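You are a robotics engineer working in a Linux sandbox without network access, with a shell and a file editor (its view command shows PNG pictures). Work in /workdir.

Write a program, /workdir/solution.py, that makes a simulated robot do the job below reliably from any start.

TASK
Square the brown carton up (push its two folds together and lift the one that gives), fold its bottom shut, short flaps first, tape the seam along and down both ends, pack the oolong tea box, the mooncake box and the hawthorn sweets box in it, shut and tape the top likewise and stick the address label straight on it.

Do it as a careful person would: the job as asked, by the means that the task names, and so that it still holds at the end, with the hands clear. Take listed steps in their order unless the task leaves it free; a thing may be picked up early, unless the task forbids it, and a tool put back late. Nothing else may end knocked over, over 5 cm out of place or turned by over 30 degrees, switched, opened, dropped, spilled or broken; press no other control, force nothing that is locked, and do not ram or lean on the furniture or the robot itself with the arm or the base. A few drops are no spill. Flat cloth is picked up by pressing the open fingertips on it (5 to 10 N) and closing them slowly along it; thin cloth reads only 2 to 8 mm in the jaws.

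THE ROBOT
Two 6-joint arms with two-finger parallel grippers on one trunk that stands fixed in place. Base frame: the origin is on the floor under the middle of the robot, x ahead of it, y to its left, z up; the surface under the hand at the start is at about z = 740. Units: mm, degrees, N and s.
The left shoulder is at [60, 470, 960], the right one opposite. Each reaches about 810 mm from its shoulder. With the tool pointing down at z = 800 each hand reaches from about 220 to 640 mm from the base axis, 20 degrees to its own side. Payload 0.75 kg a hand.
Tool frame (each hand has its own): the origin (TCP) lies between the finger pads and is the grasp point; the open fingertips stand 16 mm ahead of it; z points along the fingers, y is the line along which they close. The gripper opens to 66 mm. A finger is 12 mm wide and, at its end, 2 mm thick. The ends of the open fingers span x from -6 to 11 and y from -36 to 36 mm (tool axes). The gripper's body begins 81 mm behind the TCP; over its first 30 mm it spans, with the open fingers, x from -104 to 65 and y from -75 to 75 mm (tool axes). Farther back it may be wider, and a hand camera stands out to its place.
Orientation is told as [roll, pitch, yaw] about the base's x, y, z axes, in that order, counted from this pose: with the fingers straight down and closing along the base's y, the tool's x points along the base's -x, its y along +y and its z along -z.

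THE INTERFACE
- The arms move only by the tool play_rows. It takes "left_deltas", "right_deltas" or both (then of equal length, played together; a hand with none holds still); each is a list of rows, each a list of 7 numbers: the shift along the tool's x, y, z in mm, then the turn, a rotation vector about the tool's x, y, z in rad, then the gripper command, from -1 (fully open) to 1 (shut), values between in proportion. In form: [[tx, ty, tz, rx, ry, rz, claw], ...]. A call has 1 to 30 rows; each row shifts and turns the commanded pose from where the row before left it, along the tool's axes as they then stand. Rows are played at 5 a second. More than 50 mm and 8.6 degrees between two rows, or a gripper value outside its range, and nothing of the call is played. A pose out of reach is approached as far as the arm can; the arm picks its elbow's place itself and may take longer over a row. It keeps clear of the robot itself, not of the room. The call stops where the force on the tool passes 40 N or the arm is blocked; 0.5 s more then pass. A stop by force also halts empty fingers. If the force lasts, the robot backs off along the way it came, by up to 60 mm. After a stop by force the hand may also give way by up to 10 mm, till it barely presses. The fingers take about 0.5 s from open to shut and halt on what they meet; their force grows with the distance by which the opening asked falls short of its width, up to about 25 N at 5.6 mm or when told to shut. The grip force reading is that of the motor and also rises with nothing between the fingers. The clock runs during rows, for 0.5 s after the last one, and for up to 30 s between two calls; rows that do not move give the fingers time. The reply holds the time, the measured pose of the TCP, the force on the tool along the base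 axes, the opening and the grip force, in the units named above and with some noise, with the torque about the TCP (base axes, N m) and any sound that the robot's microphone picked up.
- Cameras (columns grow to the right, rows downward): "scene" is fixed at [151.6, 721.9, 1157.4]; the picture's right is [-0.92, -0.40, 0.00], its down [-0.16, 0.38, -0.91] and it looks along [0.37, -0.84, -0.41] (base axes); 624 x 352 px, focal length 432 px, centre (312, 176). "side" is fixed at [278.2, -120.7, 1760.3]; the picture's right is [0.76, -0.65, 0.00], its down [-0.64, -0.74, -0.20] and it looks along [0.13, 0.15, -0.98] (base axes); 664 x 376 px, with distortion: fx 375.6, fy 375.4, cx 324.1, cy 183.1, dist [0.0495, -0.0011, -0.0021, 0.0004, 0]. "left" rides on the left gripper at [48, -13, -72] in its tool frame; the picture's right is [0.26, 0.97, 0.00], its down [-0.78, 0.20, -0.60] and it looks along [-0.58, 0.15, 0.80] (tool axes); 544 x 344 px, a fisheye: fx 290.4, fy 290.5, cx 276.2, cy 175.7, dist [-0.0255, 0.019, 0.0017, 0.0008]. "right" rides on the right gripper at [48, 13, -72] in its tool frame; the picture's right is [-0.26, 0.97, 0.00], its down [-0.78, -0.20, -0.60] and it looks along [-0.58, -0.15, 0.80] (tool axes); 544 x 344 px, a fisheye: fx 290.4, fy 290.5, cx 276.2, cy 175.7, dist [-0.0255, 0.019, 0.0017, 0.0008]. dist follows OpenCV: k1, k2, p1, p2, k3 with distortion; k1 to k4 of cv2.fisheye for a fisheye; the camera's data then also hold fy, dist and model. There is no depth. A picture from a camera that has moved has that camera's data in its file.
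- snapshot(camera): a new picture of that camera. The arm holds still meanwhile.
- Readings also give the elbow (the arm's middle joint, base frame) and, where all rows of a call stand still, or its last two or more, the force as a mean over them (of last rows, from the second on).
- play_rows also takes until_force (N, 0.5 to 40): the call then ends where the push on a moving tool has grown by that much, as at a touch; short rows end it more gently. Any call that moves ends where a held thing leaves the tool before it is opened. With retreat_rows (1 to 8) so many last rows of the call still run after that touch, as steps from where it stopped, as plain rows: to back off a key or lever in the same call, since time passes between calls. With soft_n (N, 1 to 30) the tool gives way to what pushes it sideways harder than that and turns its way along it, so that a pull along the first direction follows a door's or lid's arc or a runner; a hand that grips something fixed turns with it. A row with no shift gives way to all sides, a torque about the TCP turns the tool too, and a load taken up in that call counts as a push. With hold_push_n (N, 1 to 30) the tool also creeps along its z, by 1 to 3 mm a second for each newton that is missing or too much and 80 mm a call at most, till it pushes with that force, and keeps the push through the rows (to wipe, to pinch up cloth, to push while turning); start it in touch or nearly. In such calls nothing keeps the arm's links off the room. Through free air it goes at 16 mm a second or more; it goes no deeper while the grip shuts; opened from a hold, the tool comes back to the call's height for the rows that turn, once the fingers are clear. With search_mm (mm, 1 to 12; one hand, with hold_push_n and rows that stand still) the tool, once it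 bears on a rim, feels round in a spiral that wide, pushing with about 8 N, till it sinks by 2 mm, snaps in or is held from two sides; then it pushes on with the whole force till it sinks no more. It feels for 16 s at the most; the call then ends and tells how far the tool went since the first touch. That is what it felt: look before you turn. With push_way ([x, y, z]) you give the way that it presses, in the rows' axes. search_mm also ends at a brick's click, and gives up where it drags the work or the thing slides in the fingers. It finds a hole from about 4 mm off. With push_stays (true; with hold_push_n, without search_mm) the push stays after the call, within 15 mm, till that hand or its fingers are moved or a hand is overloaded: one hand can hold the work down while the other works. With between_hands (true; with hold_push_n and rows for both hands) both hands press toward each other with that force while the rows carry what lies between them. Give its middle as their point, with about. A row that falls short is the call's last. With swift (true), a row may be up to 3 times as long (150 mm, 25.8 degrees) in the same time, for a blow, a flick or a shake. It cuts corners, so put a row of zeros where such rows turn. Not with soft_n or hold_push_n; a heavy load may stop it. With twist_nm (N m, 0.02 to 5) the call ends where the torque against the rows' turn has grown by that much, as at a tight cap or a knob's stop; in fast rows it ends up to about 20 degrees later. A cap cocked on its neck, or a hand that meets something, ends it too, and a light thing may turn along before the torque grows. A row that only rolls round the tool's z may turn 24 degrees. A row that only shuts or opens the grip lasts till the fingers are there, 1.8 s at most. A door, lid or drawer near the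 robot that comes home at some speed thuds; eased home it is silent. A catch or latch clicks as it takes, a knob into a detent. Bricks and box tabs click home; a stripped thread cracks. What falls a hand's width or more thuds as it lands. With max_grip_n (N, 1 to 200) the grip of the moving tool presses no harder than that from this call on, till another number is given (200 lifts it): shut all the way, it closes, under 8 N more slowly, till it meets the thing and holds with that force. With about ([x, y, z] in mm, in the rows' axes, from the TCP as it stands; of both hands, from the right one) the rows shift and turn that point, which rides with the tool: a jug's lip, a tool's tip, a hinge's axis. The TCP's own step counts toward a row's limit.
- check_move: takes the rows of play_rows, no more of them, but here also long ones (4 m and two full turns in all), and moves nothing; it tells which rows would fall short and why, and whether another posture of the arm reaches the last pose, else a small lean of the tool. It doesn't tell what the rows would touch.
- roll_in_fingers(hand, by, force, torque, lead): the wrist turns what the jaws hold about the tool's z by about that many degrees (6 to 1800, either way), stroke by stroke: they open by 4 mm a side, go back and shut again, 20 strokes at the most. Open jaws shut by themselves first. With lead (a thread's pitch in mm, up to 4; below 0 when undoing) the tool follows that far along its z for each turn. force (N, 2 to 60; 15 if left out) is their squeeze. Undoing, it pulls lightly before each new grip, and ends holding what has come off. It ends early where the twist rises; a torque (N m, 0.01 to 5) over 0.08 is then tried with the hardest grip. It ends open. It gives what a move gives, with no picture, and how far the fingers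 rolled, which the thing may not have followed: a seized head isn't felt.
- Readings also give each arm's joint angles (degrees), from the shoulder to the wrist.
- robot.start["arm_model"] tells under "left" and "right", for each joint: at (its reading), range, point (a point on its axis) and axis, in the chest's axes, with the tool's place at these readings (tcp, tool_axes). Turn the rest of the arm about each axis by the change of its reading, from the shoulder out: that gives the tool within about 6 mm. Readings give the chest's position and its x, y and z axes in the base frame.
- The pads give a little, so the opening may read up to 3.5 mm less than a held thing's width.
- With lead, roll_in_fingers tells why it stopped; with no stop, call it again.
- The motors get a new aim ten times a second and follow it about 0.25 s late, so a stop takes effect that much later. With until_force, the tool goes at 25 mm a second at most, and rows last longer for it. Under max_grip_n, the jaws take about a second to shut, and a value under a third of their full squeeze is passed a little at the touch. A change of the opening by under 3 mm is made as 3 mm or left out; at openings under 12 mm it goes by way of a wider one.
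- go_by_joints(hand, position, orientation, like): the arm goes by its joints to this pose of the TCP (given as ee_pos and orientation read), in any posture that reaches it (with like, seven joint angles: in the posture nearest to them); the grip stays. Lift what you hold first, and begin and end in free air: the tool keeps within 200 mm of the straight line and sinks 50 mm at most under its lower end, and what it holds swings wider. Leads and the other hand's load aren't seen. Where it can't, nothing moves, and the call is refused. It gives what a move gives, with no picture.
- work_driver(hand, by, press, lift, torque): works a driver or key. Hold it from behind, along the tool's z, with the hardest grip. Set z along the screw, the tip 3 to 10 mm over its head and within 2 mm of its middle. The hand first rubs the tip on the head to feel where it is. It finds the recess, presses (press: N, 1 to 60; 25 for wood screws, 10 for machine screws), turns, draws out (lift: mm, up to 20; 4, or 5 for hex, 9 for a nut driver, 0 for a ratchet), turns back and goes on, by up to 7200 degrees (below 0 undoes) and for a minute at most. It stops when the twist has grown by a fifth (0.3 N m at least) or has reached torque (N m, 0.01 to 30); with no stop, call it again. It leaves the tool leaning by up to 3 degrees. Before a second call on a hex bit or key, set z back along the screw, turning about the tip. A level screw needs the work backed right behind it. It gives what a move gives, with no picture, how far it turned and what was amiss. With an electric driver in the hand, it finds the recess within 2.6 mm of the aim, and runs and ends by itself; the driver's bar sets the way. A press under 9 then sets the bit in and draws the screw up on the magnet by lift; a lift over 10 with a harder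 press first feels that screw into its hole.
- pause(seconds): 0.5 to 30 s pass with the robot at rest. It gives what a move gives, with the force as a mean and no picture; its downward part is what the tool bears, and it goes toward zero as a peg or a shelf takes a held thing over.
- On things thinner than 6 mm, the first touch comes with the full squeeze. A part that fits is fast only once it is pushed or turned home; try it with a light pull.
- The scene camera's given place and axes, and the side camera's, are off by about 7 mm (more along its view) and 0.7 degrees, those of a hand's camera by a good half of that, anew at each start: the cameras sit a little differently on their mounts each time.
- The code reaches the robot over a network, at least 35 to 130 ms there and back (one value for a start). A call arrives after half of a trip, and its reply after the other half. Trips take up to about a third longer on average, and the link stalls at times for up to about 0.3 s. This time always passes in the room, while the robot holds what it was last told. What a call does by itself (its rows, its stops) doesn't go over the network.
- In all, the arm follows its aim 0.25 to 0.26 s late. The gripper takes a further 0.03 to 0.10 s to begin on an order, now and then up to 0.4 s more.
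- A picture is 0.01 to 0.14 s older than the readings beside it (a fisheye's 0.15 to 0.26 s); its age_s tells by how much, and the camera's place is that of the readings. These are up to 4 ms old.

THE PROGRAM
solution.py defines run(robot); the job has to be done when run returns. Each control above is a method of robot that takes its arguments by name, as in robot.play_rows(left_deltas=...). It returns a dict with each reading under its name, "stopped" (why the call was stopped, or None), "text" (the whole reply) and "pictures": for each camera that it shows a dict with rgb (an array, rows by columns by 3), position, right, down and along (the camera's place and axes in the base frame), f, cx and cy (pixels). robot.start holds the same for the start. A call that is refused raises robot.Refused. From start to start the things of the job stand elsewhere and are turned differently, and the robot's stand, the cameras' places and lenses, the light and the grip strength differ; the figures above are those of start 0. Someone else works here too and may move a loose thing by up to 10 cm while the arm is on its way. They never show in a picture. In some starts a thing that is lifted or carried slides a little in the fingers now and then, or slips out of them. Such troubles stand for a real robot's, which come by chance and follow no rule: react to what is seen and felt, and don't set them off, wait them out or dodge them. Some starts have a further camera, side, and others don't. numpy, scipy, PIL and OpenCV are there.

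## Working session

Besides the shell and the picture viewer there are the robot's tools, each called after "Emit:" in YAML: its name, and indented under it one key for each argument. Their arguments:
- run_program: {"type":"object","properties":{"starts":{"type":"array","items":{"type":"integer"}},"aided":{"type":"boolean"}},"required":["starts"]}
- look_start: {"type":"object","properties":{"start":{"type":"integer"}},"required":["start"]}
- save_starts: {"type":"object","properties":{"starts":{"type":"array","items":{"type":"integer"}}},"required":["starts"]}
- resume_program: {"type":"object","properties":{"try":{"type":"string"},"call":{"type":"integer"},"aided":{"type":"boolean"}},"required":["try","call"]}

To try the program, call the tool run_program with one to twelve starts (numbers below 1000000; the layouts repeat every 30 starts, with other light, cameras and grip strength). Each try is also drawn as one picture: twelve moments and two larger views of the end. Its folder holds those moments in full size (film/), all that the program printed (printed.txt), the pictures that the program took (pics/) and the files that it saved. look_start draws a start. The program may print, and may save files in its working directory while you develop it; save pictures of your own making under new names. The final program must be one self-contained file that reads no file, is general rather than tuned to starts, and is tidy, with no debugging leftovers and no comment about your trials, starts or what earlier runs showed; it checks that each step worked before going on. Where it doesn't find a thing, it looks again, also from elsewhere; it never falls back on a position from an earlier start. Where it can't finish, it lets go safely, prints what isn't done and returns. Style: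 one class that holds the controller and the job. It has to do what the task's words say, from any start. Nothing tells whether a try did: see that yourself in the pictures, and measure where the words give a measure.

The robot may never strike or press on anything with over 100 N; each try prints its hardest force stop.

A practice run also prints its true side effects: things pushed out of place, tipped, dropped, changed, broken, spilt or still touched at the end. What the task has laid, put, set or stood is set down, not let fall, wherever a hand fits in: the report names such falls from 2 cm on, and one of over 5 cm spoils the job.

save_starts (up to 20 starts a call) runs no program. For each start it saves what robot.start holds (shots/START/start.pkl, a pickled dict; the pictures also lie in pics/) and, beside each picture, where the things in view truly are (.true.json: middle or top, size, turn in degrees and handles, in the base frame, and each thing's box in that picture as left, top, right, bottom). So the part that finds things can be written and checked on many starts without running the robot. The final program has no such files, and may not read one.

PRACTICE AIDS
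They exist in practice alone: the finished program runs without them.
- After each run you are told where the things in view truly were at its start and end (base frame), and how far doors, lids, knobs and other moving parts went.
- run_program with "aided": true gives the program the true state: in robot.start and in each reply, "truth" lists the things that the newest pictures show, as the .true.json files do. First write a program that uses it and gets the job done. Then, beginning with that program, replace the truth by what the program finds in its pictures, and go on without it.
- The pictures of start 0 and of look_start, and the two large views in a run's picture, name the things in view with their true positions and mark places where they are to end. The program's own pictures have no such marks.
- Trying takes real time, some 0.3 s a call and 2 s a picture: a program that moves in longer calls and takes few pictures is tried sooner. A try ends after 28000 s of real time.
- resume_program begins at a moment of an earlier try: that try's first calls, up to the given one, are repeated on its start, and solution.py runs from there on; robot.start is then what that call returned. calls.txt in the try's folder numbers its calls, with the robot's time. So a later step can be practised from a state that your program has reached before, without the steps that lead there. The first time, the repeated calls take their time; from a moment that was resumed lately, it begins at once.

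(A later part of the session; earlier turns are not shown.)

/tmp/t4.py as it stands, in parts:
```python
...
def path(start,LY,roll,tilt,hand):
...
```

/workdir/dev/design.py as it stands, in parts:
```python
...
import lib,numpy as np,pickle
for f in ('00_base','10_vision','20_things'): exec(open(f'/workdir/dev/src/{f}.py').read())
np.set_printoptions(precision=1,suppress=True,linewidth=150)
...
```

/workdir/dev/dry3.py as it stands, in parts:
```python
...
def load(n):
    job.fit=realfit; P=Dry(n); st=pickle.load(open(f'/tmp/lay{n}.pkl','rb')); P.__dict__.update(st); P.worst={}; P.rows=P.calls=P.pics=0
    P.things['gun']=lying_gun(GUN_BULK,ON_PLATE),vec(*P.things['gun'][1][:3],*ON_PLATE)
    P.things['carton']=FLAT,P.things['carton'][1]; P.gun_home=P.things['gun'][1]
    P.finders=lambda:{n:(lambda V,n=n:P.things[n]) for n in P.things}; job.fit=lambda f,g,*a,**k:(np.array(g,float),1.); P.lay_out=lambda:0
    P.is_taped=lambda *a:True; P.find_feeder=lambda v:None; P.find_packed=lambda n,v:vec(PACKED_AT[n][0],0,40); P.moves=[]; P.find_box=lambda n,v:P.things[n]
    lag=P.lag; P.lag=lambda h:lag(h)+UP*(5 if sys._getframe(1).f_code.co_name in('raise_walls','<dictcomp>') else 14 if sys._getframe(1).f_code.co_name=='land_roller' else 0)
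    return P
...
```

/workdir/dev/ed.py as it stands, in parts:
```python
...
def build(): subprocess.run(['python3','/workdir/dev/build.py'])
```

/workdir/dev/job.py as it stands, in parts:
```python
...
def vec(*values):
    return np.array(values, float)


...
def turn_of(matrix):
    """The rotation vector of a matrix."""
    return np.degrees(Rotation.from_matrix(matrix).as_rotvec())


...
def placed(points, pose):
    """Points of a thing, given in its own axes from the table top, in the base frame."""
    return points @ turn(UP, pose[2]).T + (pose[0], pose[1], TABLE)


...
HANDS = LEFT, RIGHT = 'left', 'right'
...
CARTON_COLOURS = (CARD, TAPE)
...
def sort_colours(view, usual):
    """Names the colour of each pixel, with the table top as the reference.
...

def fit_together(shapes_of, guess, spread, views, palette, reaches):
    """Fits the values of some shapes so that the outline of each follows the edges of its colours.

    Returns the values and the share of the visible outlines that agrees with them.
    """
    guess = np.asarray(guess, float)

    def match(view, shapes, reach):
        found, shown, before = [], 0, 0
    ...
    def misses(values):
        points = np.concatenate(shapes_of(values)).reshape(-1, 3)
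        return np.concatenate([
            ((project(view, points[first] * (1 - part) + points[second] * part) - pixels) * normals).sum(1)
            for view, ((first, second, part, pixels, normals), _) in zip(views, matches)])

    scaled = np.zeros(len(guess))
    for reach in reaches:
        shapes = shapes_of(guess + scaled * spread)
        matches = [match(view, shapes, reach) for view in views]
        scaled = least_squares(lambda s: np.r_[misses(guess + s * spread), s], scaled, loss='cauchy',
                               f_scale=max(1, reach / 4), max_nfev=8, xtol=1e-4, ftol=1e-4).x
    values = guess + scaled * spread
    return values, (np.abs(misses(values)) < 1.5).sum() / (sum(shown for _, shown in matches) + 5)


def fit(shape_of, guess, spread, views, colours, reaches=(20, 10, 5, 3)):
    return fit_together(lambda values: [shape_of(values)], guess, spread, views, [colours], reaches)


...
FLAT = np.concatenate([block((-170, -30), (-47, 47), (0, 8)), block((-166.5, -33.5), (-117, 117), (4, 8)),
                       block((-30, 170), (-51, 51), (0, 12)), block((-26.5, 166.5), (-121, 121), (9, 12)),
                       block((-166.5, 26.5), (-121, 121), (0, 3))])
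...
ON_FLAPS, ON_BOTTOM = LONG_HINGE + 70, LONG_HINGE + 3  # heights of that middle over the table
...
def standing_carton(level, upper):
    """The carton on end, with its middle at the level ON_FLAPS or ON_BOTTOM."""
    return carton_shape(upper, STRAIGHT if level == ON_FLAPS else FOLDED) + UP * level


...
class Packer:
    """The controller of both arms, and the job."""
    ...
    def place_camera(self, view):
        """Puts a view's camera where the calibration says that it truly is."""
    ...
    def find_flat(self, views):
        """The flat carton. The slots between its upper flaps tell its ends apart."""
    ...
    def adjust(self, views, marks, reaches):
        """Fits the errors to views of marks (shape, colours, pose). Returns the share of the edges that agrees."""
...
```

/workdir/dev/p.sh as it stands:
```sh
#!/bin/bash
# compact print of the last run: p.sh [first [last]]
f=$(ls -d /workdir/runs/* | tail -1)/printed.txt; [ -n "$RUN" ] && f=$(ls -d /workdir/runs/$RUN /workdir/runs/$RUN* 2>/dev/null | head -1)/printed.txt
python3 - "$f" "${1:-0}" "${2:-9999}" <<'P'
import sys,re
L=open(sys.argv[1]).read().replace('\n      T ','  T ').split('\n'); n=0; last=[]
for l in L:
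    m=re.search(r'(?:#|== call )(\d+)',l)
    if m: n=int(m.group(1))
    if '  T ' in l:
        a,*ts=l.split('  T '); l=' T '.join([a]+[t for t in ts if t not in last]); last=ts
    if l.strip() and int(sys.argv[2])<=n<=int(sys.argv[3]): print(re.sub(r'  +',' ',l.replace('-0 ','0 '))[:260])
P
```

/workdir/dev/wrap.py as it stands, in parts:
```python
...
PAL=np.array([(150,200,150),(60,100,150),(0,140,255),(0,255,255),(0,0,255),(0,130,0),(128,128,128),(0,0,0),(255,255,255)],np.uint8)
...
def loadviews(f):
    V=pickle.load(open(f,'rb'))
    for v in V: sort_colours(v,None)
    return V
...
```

View /workdir/v/a.png

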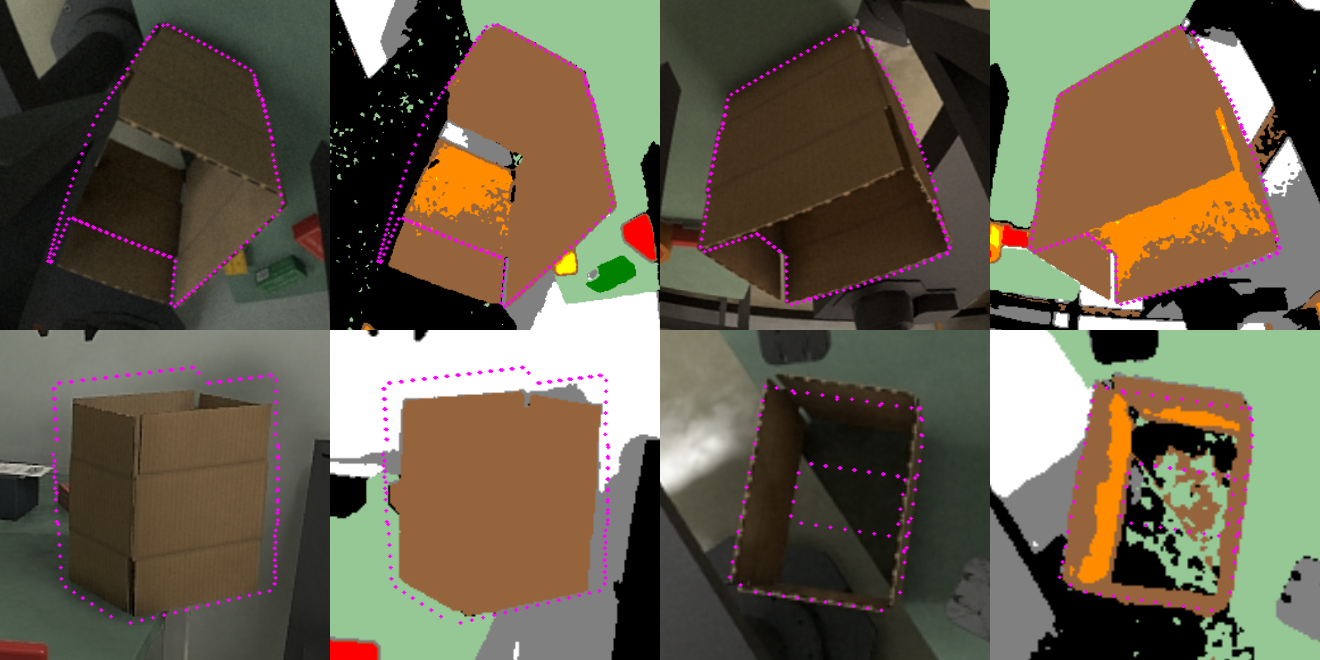

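View /workdir/v/b.png

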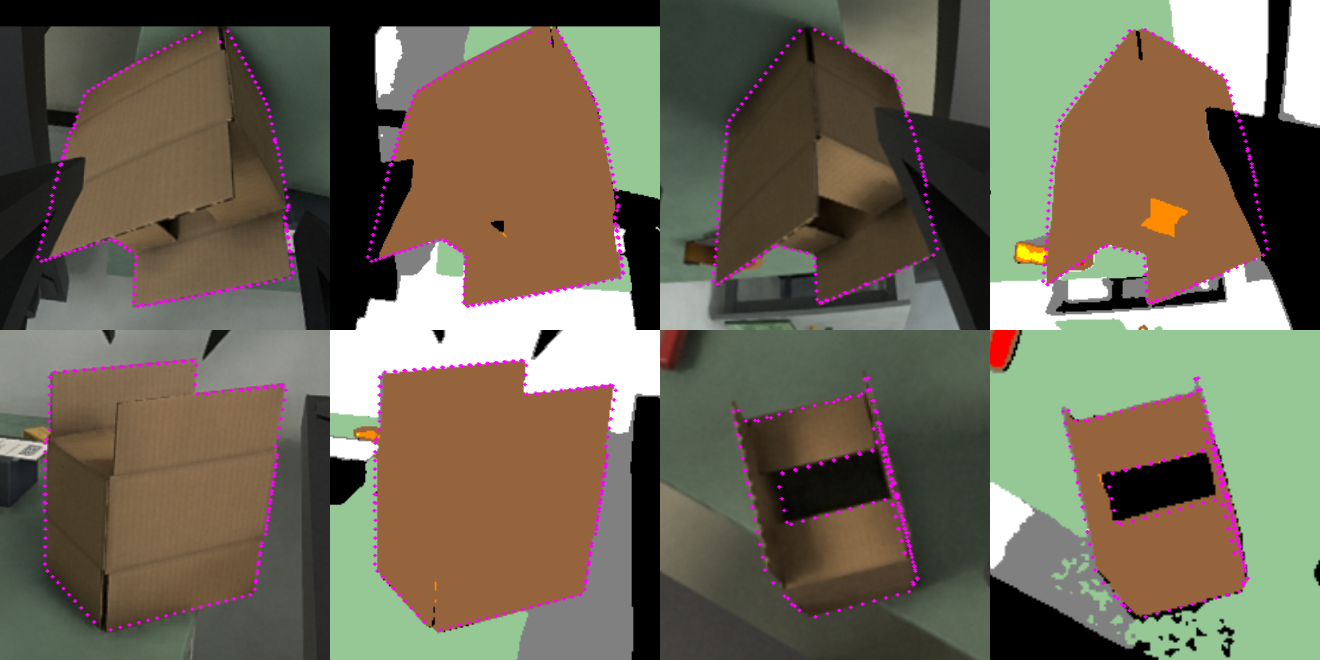

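```bash
cd /workdir; RUN=119_start11 dev/p.sh 0 60 | head -40; cat > /tmp/a.py <<'E'
import sys; sys.path.insert(0,'/workdir/dev')
from wrap import *
import json
for d in sorted(glob.glob('runs/119_*')+glob.glob('runs/114_*')):
    fs=sorted(glob.glob(d+'/views*.pkl')); f=[x for x in fs if 90<int(x[-7:-4])<175][0]
    V=pickle.load(open(f,'rb'))
    print(d,*['%s %s %s'%(v['camera'],(v['eye']-v['told'][0])@v['axes'],turn_of(v['axes']@v['told'][1].T)) for v in V if v['camera'] in('scene','side')])
fs=sorted(glob.glob('runs/119_start11/views*.pkl'))
V=[v for f in fs[7:9]+fs[12:13] for v in pickle.load(open(f,'rb')) if v['camera']=='scene']
cv2.imwrite('v/a.png',np.vstack([np.hstack([v['rgb'][...,::-1],PAL[v['colour']]]) for v in V]))
E
python3 /tmp/a.py
```

```text
 fit find_flat [478.2 147.5 73. ] 0.30
 fit find_flat [476.6 148. 252.9] 0.27
 fit find_flat [502.5 135.7 77. ] 0.84
 fit find_flat [502.9 136.3 255.9] 0.92
 fit find_gun [563.1 427.2 8.9] 0.55
 fit find_gun [571.5 391.7 8.6] 0.48
 fit find_gun [514. 385.6 3.9] 0.20
 fit find_gun [566.9 415.5 8.1] 0.30
 fit find_feeder [ 650.9 -240.8 -1.2] 0.75
 fit find_box [ 547.4 -291. 120.2] 0.87
 fit find_box [ 369.4 -308.4 87.4] 0.91
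 fit find_box [ 562.6 -126.4 13.3] 0.78
 fit find_flat [502.7 133.5 77.1] 0.75
 fit find_flat [503.1 134.3 255.9] 0.92
 fit find_gun [562.5 425.4 8.9] 0.56
 fit find_gun [573.3 391.5 8.7] 0.49
 fit find_gun [511.2 386.8 6.6] 0.21
 fit find_gun [567.7 398.4 0.7] 0.33
 fit find_feeder [ 652.4 -242. -1.3] 0.89
 fit find_box [ 547.2 -291.3 120.1] 0.92
 fit find_box [ 369.7 -309.1 87.5] 0.93
 fit find_box [ 562.9 -127.6 13.2] 0.82
== call 36 t=64 find the things T 507 212 742 y-103 t0 
 fit take_box [ 562.9 -127.8 12.3] 0.93
 fit find_flat [502.6 133.2 77.2] 0.78
 fit find_flat [502.6 134.2 256. ] 0.91
 fit find_gun [562.5 421.3 8. ] 0.53
 fit find_gun [528.1 383.5 8.2] 0.26
 fit find_gun [515.4 386.8 11.3] 0.23
 fit find_gun [565.7 403.2 1.7] 0.35
 fit find_feeder [ 652. -241.7 -1.1] 0.88
 fit find_box [ 545.3 -290.4 119.9] 0.91
 fit find_box [ 368.2 -307.7 87.7] 0.81
 fit find_box [ 458.8 -399.9 27.5] 0.67
 fit find_box [ 457. -396.2 30.5] 0.58
 fit find_box [400.2 -18.9 113. ] 0.26
 fit find_flat [436.9 57.7 89.6] 0.72
 fit find_flat [437.4 58.1 268.3] 0.82
 fit find_flat [436.9 57.6 89.7] 0.66
 fit find_flat [437.3 58. 268.4] 0.81
runs/114_start0 scene [ 0.8 10.4 -6.3] [-0.3 -0.8 -0.6] side [-6.4  3.2  6.8] [-0.3  0.4 -0. ]
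runs/114_start10 scene [-15.2   2.4   3.1] [-0.6  0.8 -0.7] side [-3.1  1.1  2.3] [-0.1  0.2 -0.8]
runs/114_start2 scene [-5.1  0.5 -5.6] [-1.2  0.1 -0.9] side [-0.4  1.4  5.4] [-0.2  0.4 -0.9]
runs/114_start3 scene [3.3 6.4 0.9] [-0.2 -0.3  0.8] side [-1.1  0.3  8.3] [ 0.1 -0.3  0. ]
runs/114_start5 scene [ 3.4 10.8 -8.8] [-0.3 -0.4 -1. ] side [-1.9 -0.4 13.4] [ 0.2  0.4 -0.2]
runs/114_start6 scene [ 2.9  9.2 -3.8] [-0.9 -0.9 -0.7] side [3.6 0.2 2.5] [ 0.2 -0.5 -0.4]
runs/114_start8 scene [-5.7 -7.1 13.6] [ 0.5 -0.3 -0.1] side [ 5.3 -6.   8.6] [ 0.1  0.4 -0. ]
runs/114_start9 scene [4.7 4.1 4.9] [ 0.3 -0.1  0.4] side [ 1.4 -3.4  7.4] [-0.1  0.1  0.2]
runs/119_start1 scene [ 10.6   4.2 -16.4] [-0.3  0.2  1.4] side [6.7 5.5 2.9] [ 0.1 -0.6  1.2]
runs/119_start11 scene [110.3   8.6 120.6] [ 1.4 -3.7  3.8] side [ 3.7  0.  -5.5] [-0.1 -0.4 -1.6]
runs/119_start12 scene [-6.   3.6 -3.2] [0.2 0.7 0.6] side [  0.8  -2.5 -10.4] [-0.2 -0.1  0.2]
runs/119_start14 scene [8.8 3.7 2.2] [-0.5 -0.2  0.5] side [-0.6 -2.6  6.9] [-0.4 -0.6  0.9]
runs/119_start15 scene [-15.1  -5.7  -2.4] [ 0.1 -0.2 -0.9] side [  9.3 -10.2   3.1] [ 0.2  0.4 -0.9]
runs/119_start16 scene [-1.7  4.2 -3.2] [-1.   0.4  0.4] side [ 13.4 -16.3   7.8] [-0.1  0.   0.8]
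runs/119_start18 scene [-19.1   1.2   3.5] [ 0.  -0.1 -0.7] side [  8.1 -23.7  -2.2] [-0.5  1.  -0.8]
runs/119_start25 scene [-2.5 -3.3  6.9] [-0.2  0.3 -0.5] side [-2.  -3.5 -1.5] [-0.5 -0.1  0. ]
runs/119_start26 scene [-0.7  0.8 10.5] [-0.8 -0.4 -0.8] side [-11.1   3.9   3.9] [-0.3  0.3 -0.8]
runs/119_start4 scene [-11.4  -4.6   8.3] [-0.6 -0.2 -0.4] side [ -1.4 -13.4   0.7] [ 0.1  0.6 -0.5]
```

View /workdir/v/a.png

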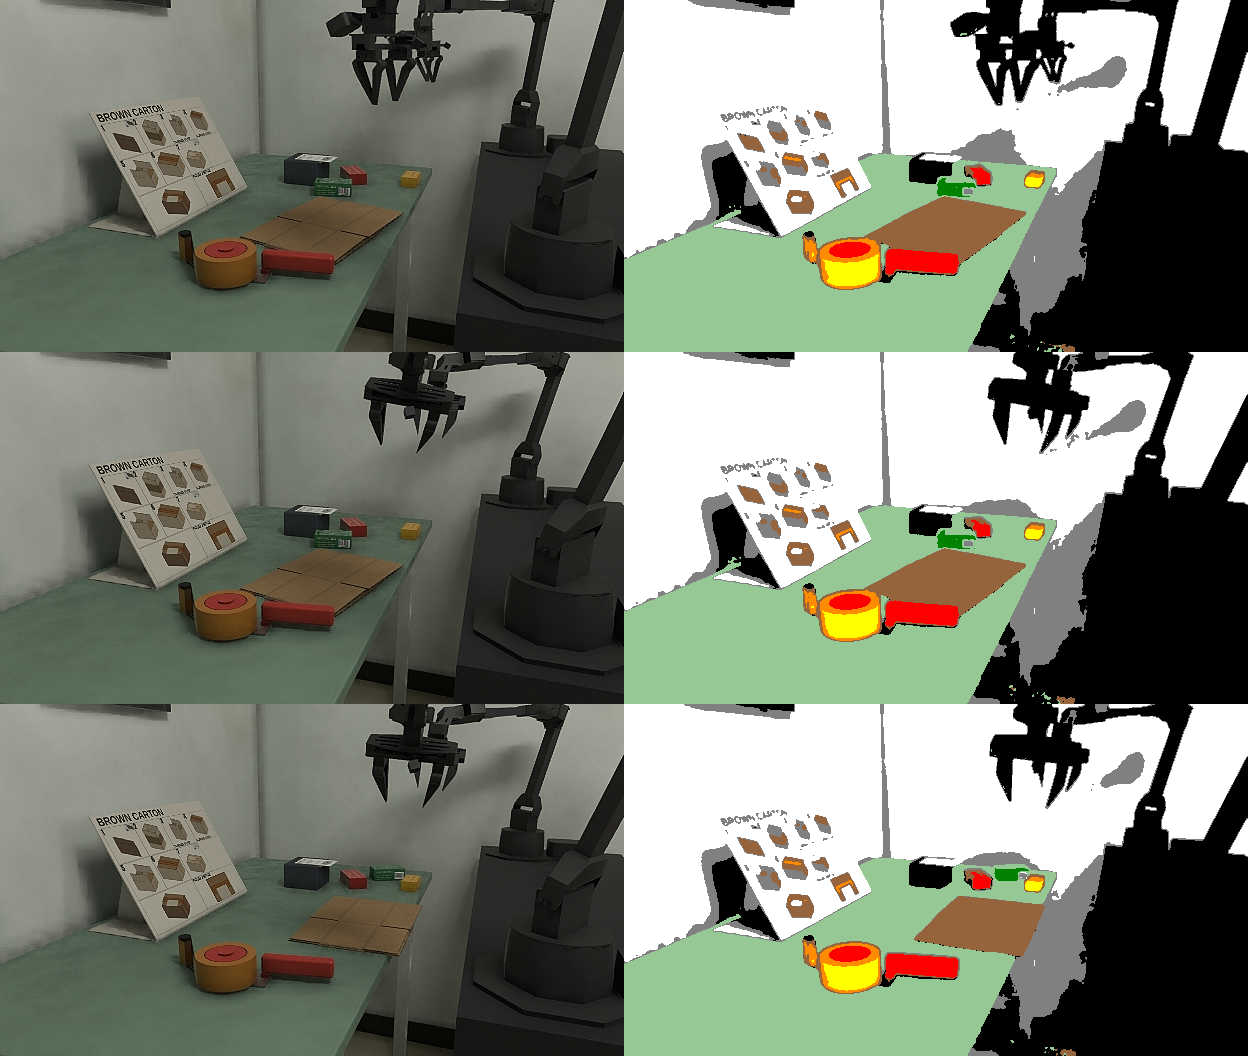

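```bash
cd /workdir; cat > /tmp/e.py <<'E'
import sys; sys.path.insert(0,'dev'); from ed import *
rep('10_vision','''        scaled = least_squares(lambda s: np.r_[misses(guess + s * spread), s], scaled, loss='cauchy',
                               f_scale=max(1, reach / 4), max_nfev=8, xtol=1e-4, ftol=1e-4).x
''','''        scaled = least_squares(lambda s: np.r_[damped(misses(guess + s * spread), max(1, reach / 4)), s], scaled,
                               max_nfev=8, xtol=1e-4, ftol=1e-4).x
''')
rep('10_vision','''def fit_together(''','''def damped(misses, scale):
    """Misses whose squares grow only slowly beyond a scale, so that false edges count for little."""
    return np.sign(misses) * scale * np.sqrt(np.log1p((misses / scale) ** 2))


def fit_together(''')
build()
E
cp dev/job.py /tmp/job_old.py; python3 /tmp/e.py; cat > /tmp/a.py <<'E'
import sys; sys.path.insert(0,'/workdir/dev'); sys.path.insert(0,'/tmp')
from wrap import *
import job_old
def cal(M,d):
    fs=sorted(glob.glob(d+'/views*.pkl')); P=M.Packer.__new__(M.Packer)
    P.mount_error={n:np.zeros(6) for n in('scene','side','left','right')}; P.joint_error={h:np.zeros(6) for h in HANDS}; P.goal={h:{'q':np.zeros(6)} for h in HANDS}
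    def load(f):
        V=pickle.load(open(f,'rb'))
        for v in V: P.place_camera(v); c=v['colour']; tone[v['camera']]=sort_colours(v,tone.get(v['camera']))
        return V
    tone={}; V0=load(fs[0]); rough=P.find_flat(V0)[1]; V=[v for f in fs[1:9] for v in load(f)]
    t=time.time(); s=P.adjust(V,[(FLAT,CARTON_COLOURS,rough)],(40,24,12,6,3,3))
    print(d[-8:],M.__name__,'%.2f %.1fs'%(s,time.time()-t),P.mount_error['scene'],P.mount_error['side'],P.joint_error[LEFT],P.joint_error[RIGHT])
for d in ('11','18','16'):
    for M in(job_old,job): cal(M,'runs/119_start'+d)
for n in(153,164,175,200,211,222,247,258):
    V=loadviews('runs/119_start18/views%d.pkl'%n)
    print(n,*['%s %.2f'%(r[0][[4,6]],r[1]) for M in(job_old,job) for r in [M.fit(lambda v:placed(standing_carton(ON_FLAPS,v[3:]),v),vec(350,42,43,-2,86,-2,86),(15,15,8,10,10,10,10),V,CARTON_COLOURS)]])
E
python3 /tmp/a.py
```

```text
_start11 job_old 0.96 3.1s [   3.3   -2.8    3.8  -56.9 -144.1   -2.2] [-0.  -0.4 -1.8  0.5 -1.8  3.9] [ 1.7  1.1 -1.3 -1.5 -3.5  0.1] [ 1.1 -0.4 -0.1  0.1  1.2  0.9]
_start11 job 0.95 3.1s [ 0.7  0.5  0.  11.6 -3.2  3. ] [ 0.  -0.4 -1.7  0.9 -2.1  4. ] [ 1.6  1.1 -1.3 -1.5 -3.6  0.1] [ 1.1 -0.3 -0.1  0.1  1.2  0.9]
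_start18 job_old 0.96 2.1s [ 0.3 -0.2 -0.2 12.5  0.8 -1.1] [-0.3  0.2 -0.5  6.6  0.2 -0.8] [ 0.7  0.5 -0.6 -0.7 -2.  -4.1] [ 0.7  0.1  0.5 -0.  -1.   1.8]
_start18 job 0.97 2.3s [ 0.3 -0.3 -0.1 10.   0.4 -1.7] [-0.3  0.1 -0.5  4.3  0.9 -2.1] [ 0.7  0.5 -0.6 -0.7 -2.  -3.9] [ 0.7  0.1  0.5 -0.  -1.   1.7]
_start16 job_old 0.93 2.3s [-1.2  0.3  0.2  0.7  6.8 -5.1] [-0.1  0.   1.  24.3  2.3 -2.7] [-0.8  0.2 -0.1 -0.4  0.6 -0.1] [-0.   0.4 -0.7 -2.7 -2.4  3.9]
_start16 job 0.92 2.5s [-1.1  0.4  0.2  1.   6.7 -4.4] [-0.2 -0.7  0.8  7.2  5.5 -6.9] [-0.8  0.3 -0.1 -0.4  0.6 -0.1] [-0.   0.4 -0.7 -2.7 -2.4  3.7]
153 [46.5 86.7] 0.85 [78.9 86.6] 0.86
164 [49.4 86.4] 0.84 [78.3 86.4] 0.86
175 [71.1 86.6] 0.87 [78.2 86.6] 0.88
200 [39.2 86.7] 0.84 [78.7 86.7] 0.87
211 [49.6 86.2] 0.87 [78. 86.] 0.88
222 [41.7 86.8] 0.86 [79.2 86.9] 0.87
247 [43.6 86.4] 0.85 [79.4 85.9] 0.86
258 [36.8 86.3] 0.88 [78.9 86.2] 0.87
```

```bash
cd /workdir; RUN=119_start12 dev/p.sh 140 330 | grep -v "fit find_carton" | cut -c1-200 | head -48; echo =====; RUN=119_start4 dev/p.sh 111 260 | cut -c1-200 | head -50
```

```text
== call 140 t=230 stand it on end T 301 84 861 y-100 t90 lw=89
 fit find_gun [451.8 322.4 -1.8] 0.69
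 fit grip_handle [450.9 320.1 -2.3] 0.84
 !!#190 ['stopped in row 13 (left hand): the held thing left the tool; the commanded pose is now the measured one']
 fit find_gun [476.7 274.9 352.3] 0.75
 fit grip_handle [476.3 272.6 351.8] 0.88
 #214 w 22.8 a 0 T roller [-118 -23 -88] believed [-99 -5 -74] rot [2 5 6] carton [3 -2 -0]
 #216 w 23.0 a 0 T roller [-112 -25 -88] believed [-90 -7 -73] rot [0 5 6] carton [4 -2 -0]
 #218 w 23.3 a 0 T roller [-111 -22 -88] believed [-85 -8 -73] rot [-2 4 7] carton [6 -2 -0]
 #220 w 21.8 a 0 T roller [-112 -33 -19] believed [-96 -8 -7] rot [5 7 1] carton [12 -2 1]
 #223 w 22.3 a -13 T roller [-110 -49 -88] believed [-88 -20 -73] rot [8 7 3] carton [12 -2 1]
 #225 w 23.0 a -13 T roller [-111 -44 -91] believed [-81 -22 -73] rot [0 7 6] carton [12 -2 1]
 #227 w 23.3 a -13 T roller [-111 -41 -92] believed [-79 -23 -73] rot [-1 6 7] carton [12 -2 1]
 #229 w 21.8 a -13 T roller [-110 -49 -20] believed [-94 -21 -7] rot [7 8 -0] carton [14 -3 2]
 #232 w 22.1 a 13 T roller [-112 -19 -91] believed [-89 5 -74] rot [5 8 3] carton [14 -3 2]
 #234 w 22.8 a 13 T roller [-113 -27 -94] believed [-82 4 -76] rot [8 9 5] carton [14 -3 2]
 #236 w 23.0 a 13 T roller [-111 -23 -95] believed [-80 4 -75] rot [1 8 6] carton [13 -2 1]
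 #238 w 21.8 a 13 T roller [-111 -26 -27] believed [-96 7 -11] rot [6 10 0] carton [13 -2 1]
 #241 w 22.1 a -26 T roller [-109 -67 -95] believed [-85 -34 -76] rot [5 10 3] carton [13 -2 1]
 !!#243 ['left hand out of reach, approached as far as the arm can: row 1 (row 1: the arm would meet the other arm; short by 5.0 mm and 1.0 degrees)']
 !!#244 ['right hand out of reach, approached as far as the arm can: row 4 (row 4: the arm would meet the other arm; short by 5.0 mm and 1.0 degrees)']
 #244 w 22.6 a -26 T roller [-109 -69 -95] believed [-81 -34 -76] rot [5 10 4] carton [13 -2 1]
FAIL #245 shut and tape the bottom RuntimeError('the arm was stopped (out of reach)') [('seal', 1737), ('lay_tape', 1641), ('tape_near_end', 1574), ('go', 683)]
 #245 l 286 -79 1029 lag 0 0 0 F -3 -7 -6 w 22.6 || r 396 82 931 lag 0 0 0 F 5 6 15 w 59.8 T 302 108 861 y-132 t90 kb=90 fb=90 ft=3 lb=90 lw=92 rb=90
Trying to shut and tape the bottom: the arm was stopped (out of reach)
 !!#247 ['left hand out of reach, approached as far as the arm can: row 1 (row 1: the arm would meet the other arm; short by 24.0 mm and 2.0 degrees)']
FAIL #295 check shut and tape the bottom RuntimeError('the carton is not to be seen') [('is_sealed', 1742), ('find_standing', 1171), ('find_carton', 1165), ('insist', 813)]
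 #295 l 289 367 1042 lag 0 0 -1 F 3 -1 2 w 66.0 || r 290 -366 1044 lag 0 1 1 F 3 1 2 w 65.8 T 527 578 861 y-118 t90 kb=53 fb=53 lb=88 lw=88 rb=88
Checking on the attempt to shut and tape the bottom: the carton is not to be seen
=====
== call 111 t=185 stand it on end T 295 88 861 y-100 t90 lw=89
 fit find_carton [353.6 43.8 46. -2.3 -1.2 0.2 0.9] 0.96
 fit find_carton [351.9 43.1 47.1 -1.6 80.9 -0.1 84.3] 0.89
 fit find_carton [344.3 49.8 47.8 90. 90. 90. 90. ] 0.74
 fit find_carton [344.5 49.1 47.3 11.8 90. 90. 90. ] 0.67
 fit find_carton [343.9 49.3 48.1 90. 90. 51.4 90. ] 0.68
 fit find_gun [447.2 422.3 14.3] 0.90
 fit grip_handle [449. 421.5 13.2] 0.82
 #164 w 24.4 a 0 T roller [-120 -16 -82] believed [-94 -8 -74] rot [-8 3 8] carton [-4 5 0]
 !!#166 ['heard: rip']
 #166 w 24.1 a 0 T roller [-120 -14 -20] believed [-97 -6 -10] rot [-6 3 7] carton [-4 5 0]
 #168 w 21.8 a 0 T roller [-90 -31 24] believed [-94 -8 28] rot [5 6 -1] carton [-4 5 0]
 #171 w 21.8 a 0 T roller [-79 -13 11] believed [-83 -6 9] rot [-4 3 -1] carton [-4 5 0]
 #175 w 21.8 a 0 T roller [-25 -18 12] believed [-28 -10 10] rot [-2 4 -1] carton [-4 2 0]
 !!#177 ['heard: snap']
 #179 w 21.8 a -12 T roller [-34 -21 11] believed [-35 -20 10] rot [0 3 -1] carton [-4 -3 0]
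 #183 w 21.8 a 12 T roller [-30 6 10] believed [-32 4 8] rot [-3 4 -1] carton [-4 -7 0]
 #187 w 22.0 a -24 T roller [-30 -18 11] believed [-32 -32 8] rot [-1 0 -1] carton [-4 -5 0]
 #191 w 21.8 a 24 T roller [-23 8 9] believed [-26 14 7] rot [-1 5 -1] carton [-4 -4 0]
FAIL #194 shut and tape the bottom RuntimeError('the tape does not take on the seam') [('seal', 1737), ('lay_tape', 1645), ('tape_seam', 1616)]
 #194 l 295 -28 1129 lag -1 1 -1 F 2 -3 8 w 21.8 || r 394 1 931 lag 0 -2 1 F 0 0 19 w 31.3 T 289 94 861 y-132 t90 kb=90 kt=3 fb=42 ft=9 lb=90 lw=88 rb=90
Trying to shut and tape the bottom: the tape does not take on the seam
 fit find_carton [384.9 96. 58.4 90. 90. 90. 90. ] 0.11
 fit find_carton [384.9 96. 58.4 90. 90. 90. 90. ] 0.11
 fit find_carton [386.7 99.3 57.6 56.5 90.1 10.3 85.3] 0.13
 fit find_carton [346.8 49.1 38. 59.1 86. 62.1 86.7] 0.08
 fit find_carton [354.4 72.4 52.4 7.3 84.9 36.1 86. ] 0.08
 fit find_carton [370.8 44.8 50.1 26.1 85.7 -34.3 87.1] 0.08
 fit find_carton [351.9 41.3 49.6 -68.8 86. -23.1 85. ] 0.06
 fit find_carton [432.4 89.4 100.4 90. 90. 90. 90. ] 0.71
NOT YET #241 shut and tape the bottom T 352 80 861 y-79 t90 kb=52 fb=-16 lb=85 lw=87 rb=88
FAIL #241 shut and tape the bottom RuntimeError('the right hand does not reach [ 368. 23. 1009.]') [('shut_flaps', 1724), ('travel', 745), ('go', 682), ('move', 656)]
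 #241 l 289 366 1044 lag -1 0 1 F 4 -1 2 w 65.8 || r 290 -368 1042 lag 0 -2 -1 F 4 0 2 w 66.1
Trying to shut and tape the bottom: the right hand does not reach [ 368. 23. 1009.]
 fit find_carton [432.4 89.4 100.5 90. 90. 90. 90. ] 0.73
 fit find_carton [432.4 89.4 100.5 90. 90. 90. 90. ] 0.73
 fit find_carton [432.2 89.5 100.3 52.5 88.9 129.1 155.9] 0.78
 fit find_carton [432.2 89.5 100.4 52.4 88.9 136.6 170.9] 0.81
 fit find_carton [432.2 89.6 100.6 29.3 88.2 -17.1 79.8] 0.74
 fit find_carton [432.2 89.5 100.6 -41.4 86.8 -17.1 164.4] 0.60
 fit find_carton [432.2 89.6 100.6 -64.3 88.2 -17.1 159. ] 0.63
NOT YET #255 shut and tape the bottom
FAIL #255 shut and tape the bottom RuntimeError('the right hand does not reach [ 364. 29. 1016.]') [('fold_long_flaps', 1361), ('travel', 745), ('go', 682), ('move', 656)]
 #255 l 319 247 1061 lag -1 0 -4 F 0 0 2 w 65.8 || r 321 -249 1063 lag 1 -2 -2 F 0 0 2 w 66.1
Trying to shut and tape the bottom: the right hand does not reach [ 364. 29. 1016.]
 fit find_carton [432.3 89.3 100.5 90. 90. 90. 90. ] 0.70
 fit find_carton [432.2 89.4 100.4 52.8 89.6 136.6 170.9] 0.73
 fit find_carton [432.2 89.4 100.4 52.8 89.1 139.5 86. ] 0.74
 fit find_carton [432.2 89.4 100.4 52.8 89.2 108. 169. ] 0.75
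 fit find_carton [432.3 89.6 100.6 29.2 89.4 -17.3 157.1] 0.73
```

```bash
cd /workdir; RUN=119_start14 dev/p.sh 385 520 | cut -c1-200 | head -50;  RUN=119_start26 dev/p.sh 404 480 | grep -A1 -E "roller|heard"| cut -c1-200 | head -30
```

```text
== call 385 t=623 pack the hawthorn sweets box T hawthorn sweets box [361.0, -44.0, 800.0] yaw=143.0 tilt=3 foot_top_z=[783.0, 818.0]
 fit find_carton [352.9 45.5 46.4 -67.5 2. -51.6 1.1] 0.91
 fit find_carton [353. 46.5 46.6 -67.3 86. -51.5 123. ] 0.93
 fit find_carton [350.5 56.3 45.9 90. 90. 90. 90. ] 0.91
 fit find_gun [553. 360.5 356.1] 0.69
 fit grip_handle [556.6 359. 354.9] 0.83
 !!#437 ['heard: rip']
 #437 w 23.2 a 0 T roller [-113 -7 -76] believed [-100 -4 -72] rot [2 1 6] carton [-7 -6 -2]
 !!#439 ['heard: rip, snap, rip']
 #439 w 23.0 a 0 T roller [-115 -2 -15] believed [-99 -4 -11] rot [-2 1 6] carton [-7 -6 -2]
 #441 w 21.6 a 0 T roller [-90 -15 21] believed [-96 -6 22] rot [4 3 -0] carton [-7 -6 -2]
 !!#444 ['heard: rip']
 #444 w 21.6 a 0 T roller [-75 -3 13] believed [-83 -3 9] rot [0 1 -1] carton [-7 -6 -2]
 !!#448 ['heard: rip, rip']
 #448 w 21.6 a 0 T roller [-22 -5 12] believed [-28 -8 9] rot [0 1 -1] carton [-7 -6 -2]
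 !!#450 ['heard: rip, rip']
 #450 w 21.6 a 0 T roller [36 -6 12] believed [29 -7 9] rot [2 1 -1] carton [-7 -6 -2]
 !!#452 ['heard: rip']
 #452 w 21.6 a 0 T roller [94 -2 12] believed [87 -7 8] rot [-1 1 -1] carton [-7 -6 -2]
 #457 w 24.4 a 0 T roller [89 -11 9] believed [89 -22 -22] rot [-5 -2 7] carton [-7 -6 -2]
 !!#459 ['heard: snap']
 !!#462 ['heard: rip, rip']
 #462 w 21.6 a 0 T roller [92 -8 13] believed [83 -11 10] rot [0 2 -2] carton [-7 -6 -2]
 #465 w 24.2 a 0 T roller [86 -20 8] believed [89 -34 -22] rot [-4 -3 7] carton [-8 -6 -2]
 !!#467 ['heard: rip, snap']
 !!#470 ['heard: rip, rip']
 #470 w 21.6 a 0 T roller [95 0 12] believed [85 -13 14] rot [1 -1 -2] carton [-8 -6 -2]
 !!#473 ['heard: rip']
 #473 w 22.3 a 0 T roller [120 20 -64] believed [111 -6 -50] rot [4 -7 -5] carton [-8 -6 -2]
 !!#475 ['heard: snap']
 fit find_carton [347.8 48.5 45.4 90. 90. 90. 90. ] 0.89
NOT YET #516 shut and tape the top T 297 94 792 y44 t90 kb=90 kt=90 fb=90 ft=90 lb=89 lt=90 lw=89 rb=89 rt=90
 fit find_carton [347.5 50.3 45.9 90. 90. 90. 90. ] 0.89
 fit find_gun [561.3 356.6 -1.2] 0.73
 fit grip_handle [564.5 354.9 -2.2] 0.81
 !!#458 ['heard: rip']
 #458 w 23.2 a 0 T roller [-112 -12 -73] believed [-101 -6 -71] rot [-1 0 6] carton [-4 -2 -1]
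 #460 w 24.3 a 0 T roller [-112 -8 -74] believed [-93 -8 -71] rot [-4 -1 8] carton [-4 -2 -1]
 !!#462 ['heard: rip, snap, rip']
 #462 w 23.7 a 0 T roller [-114 -6 -15] believed [-99 -5 -11] rot [-4 0 7] carton [-4 -2 -1]
 #464 w 21.8 a 0 T roller [-89 -24 21] believed [-97 -6 22] rot [1 4 1] carton [-4 -2 -1]
 #467 w 21.8 a 0 T roller [-73 -11 12] believed [-83 -4 10] rot [-3 3 -1] carton [-4 -2 -1]
 !!#469 ['heard: rip']
 #471 w 21.8 a 0 T roller [-21 -16 13] believed [-30 -11 10] rot [-3 2 -1] carton [-4 -2 -1]
 #475 w 21.8 a -12 T roller [-23 -27 13] believed [-33 -21 10] rot [-1 2 -1] carton [-4 -2 -1]
 !!#479 ['heard: rip']
 #479 w 21.8 a 12 T roller [-20 -5 12] believed [-29 1 10] rot [0 2 -1] carton [-4 -2 -1]
```

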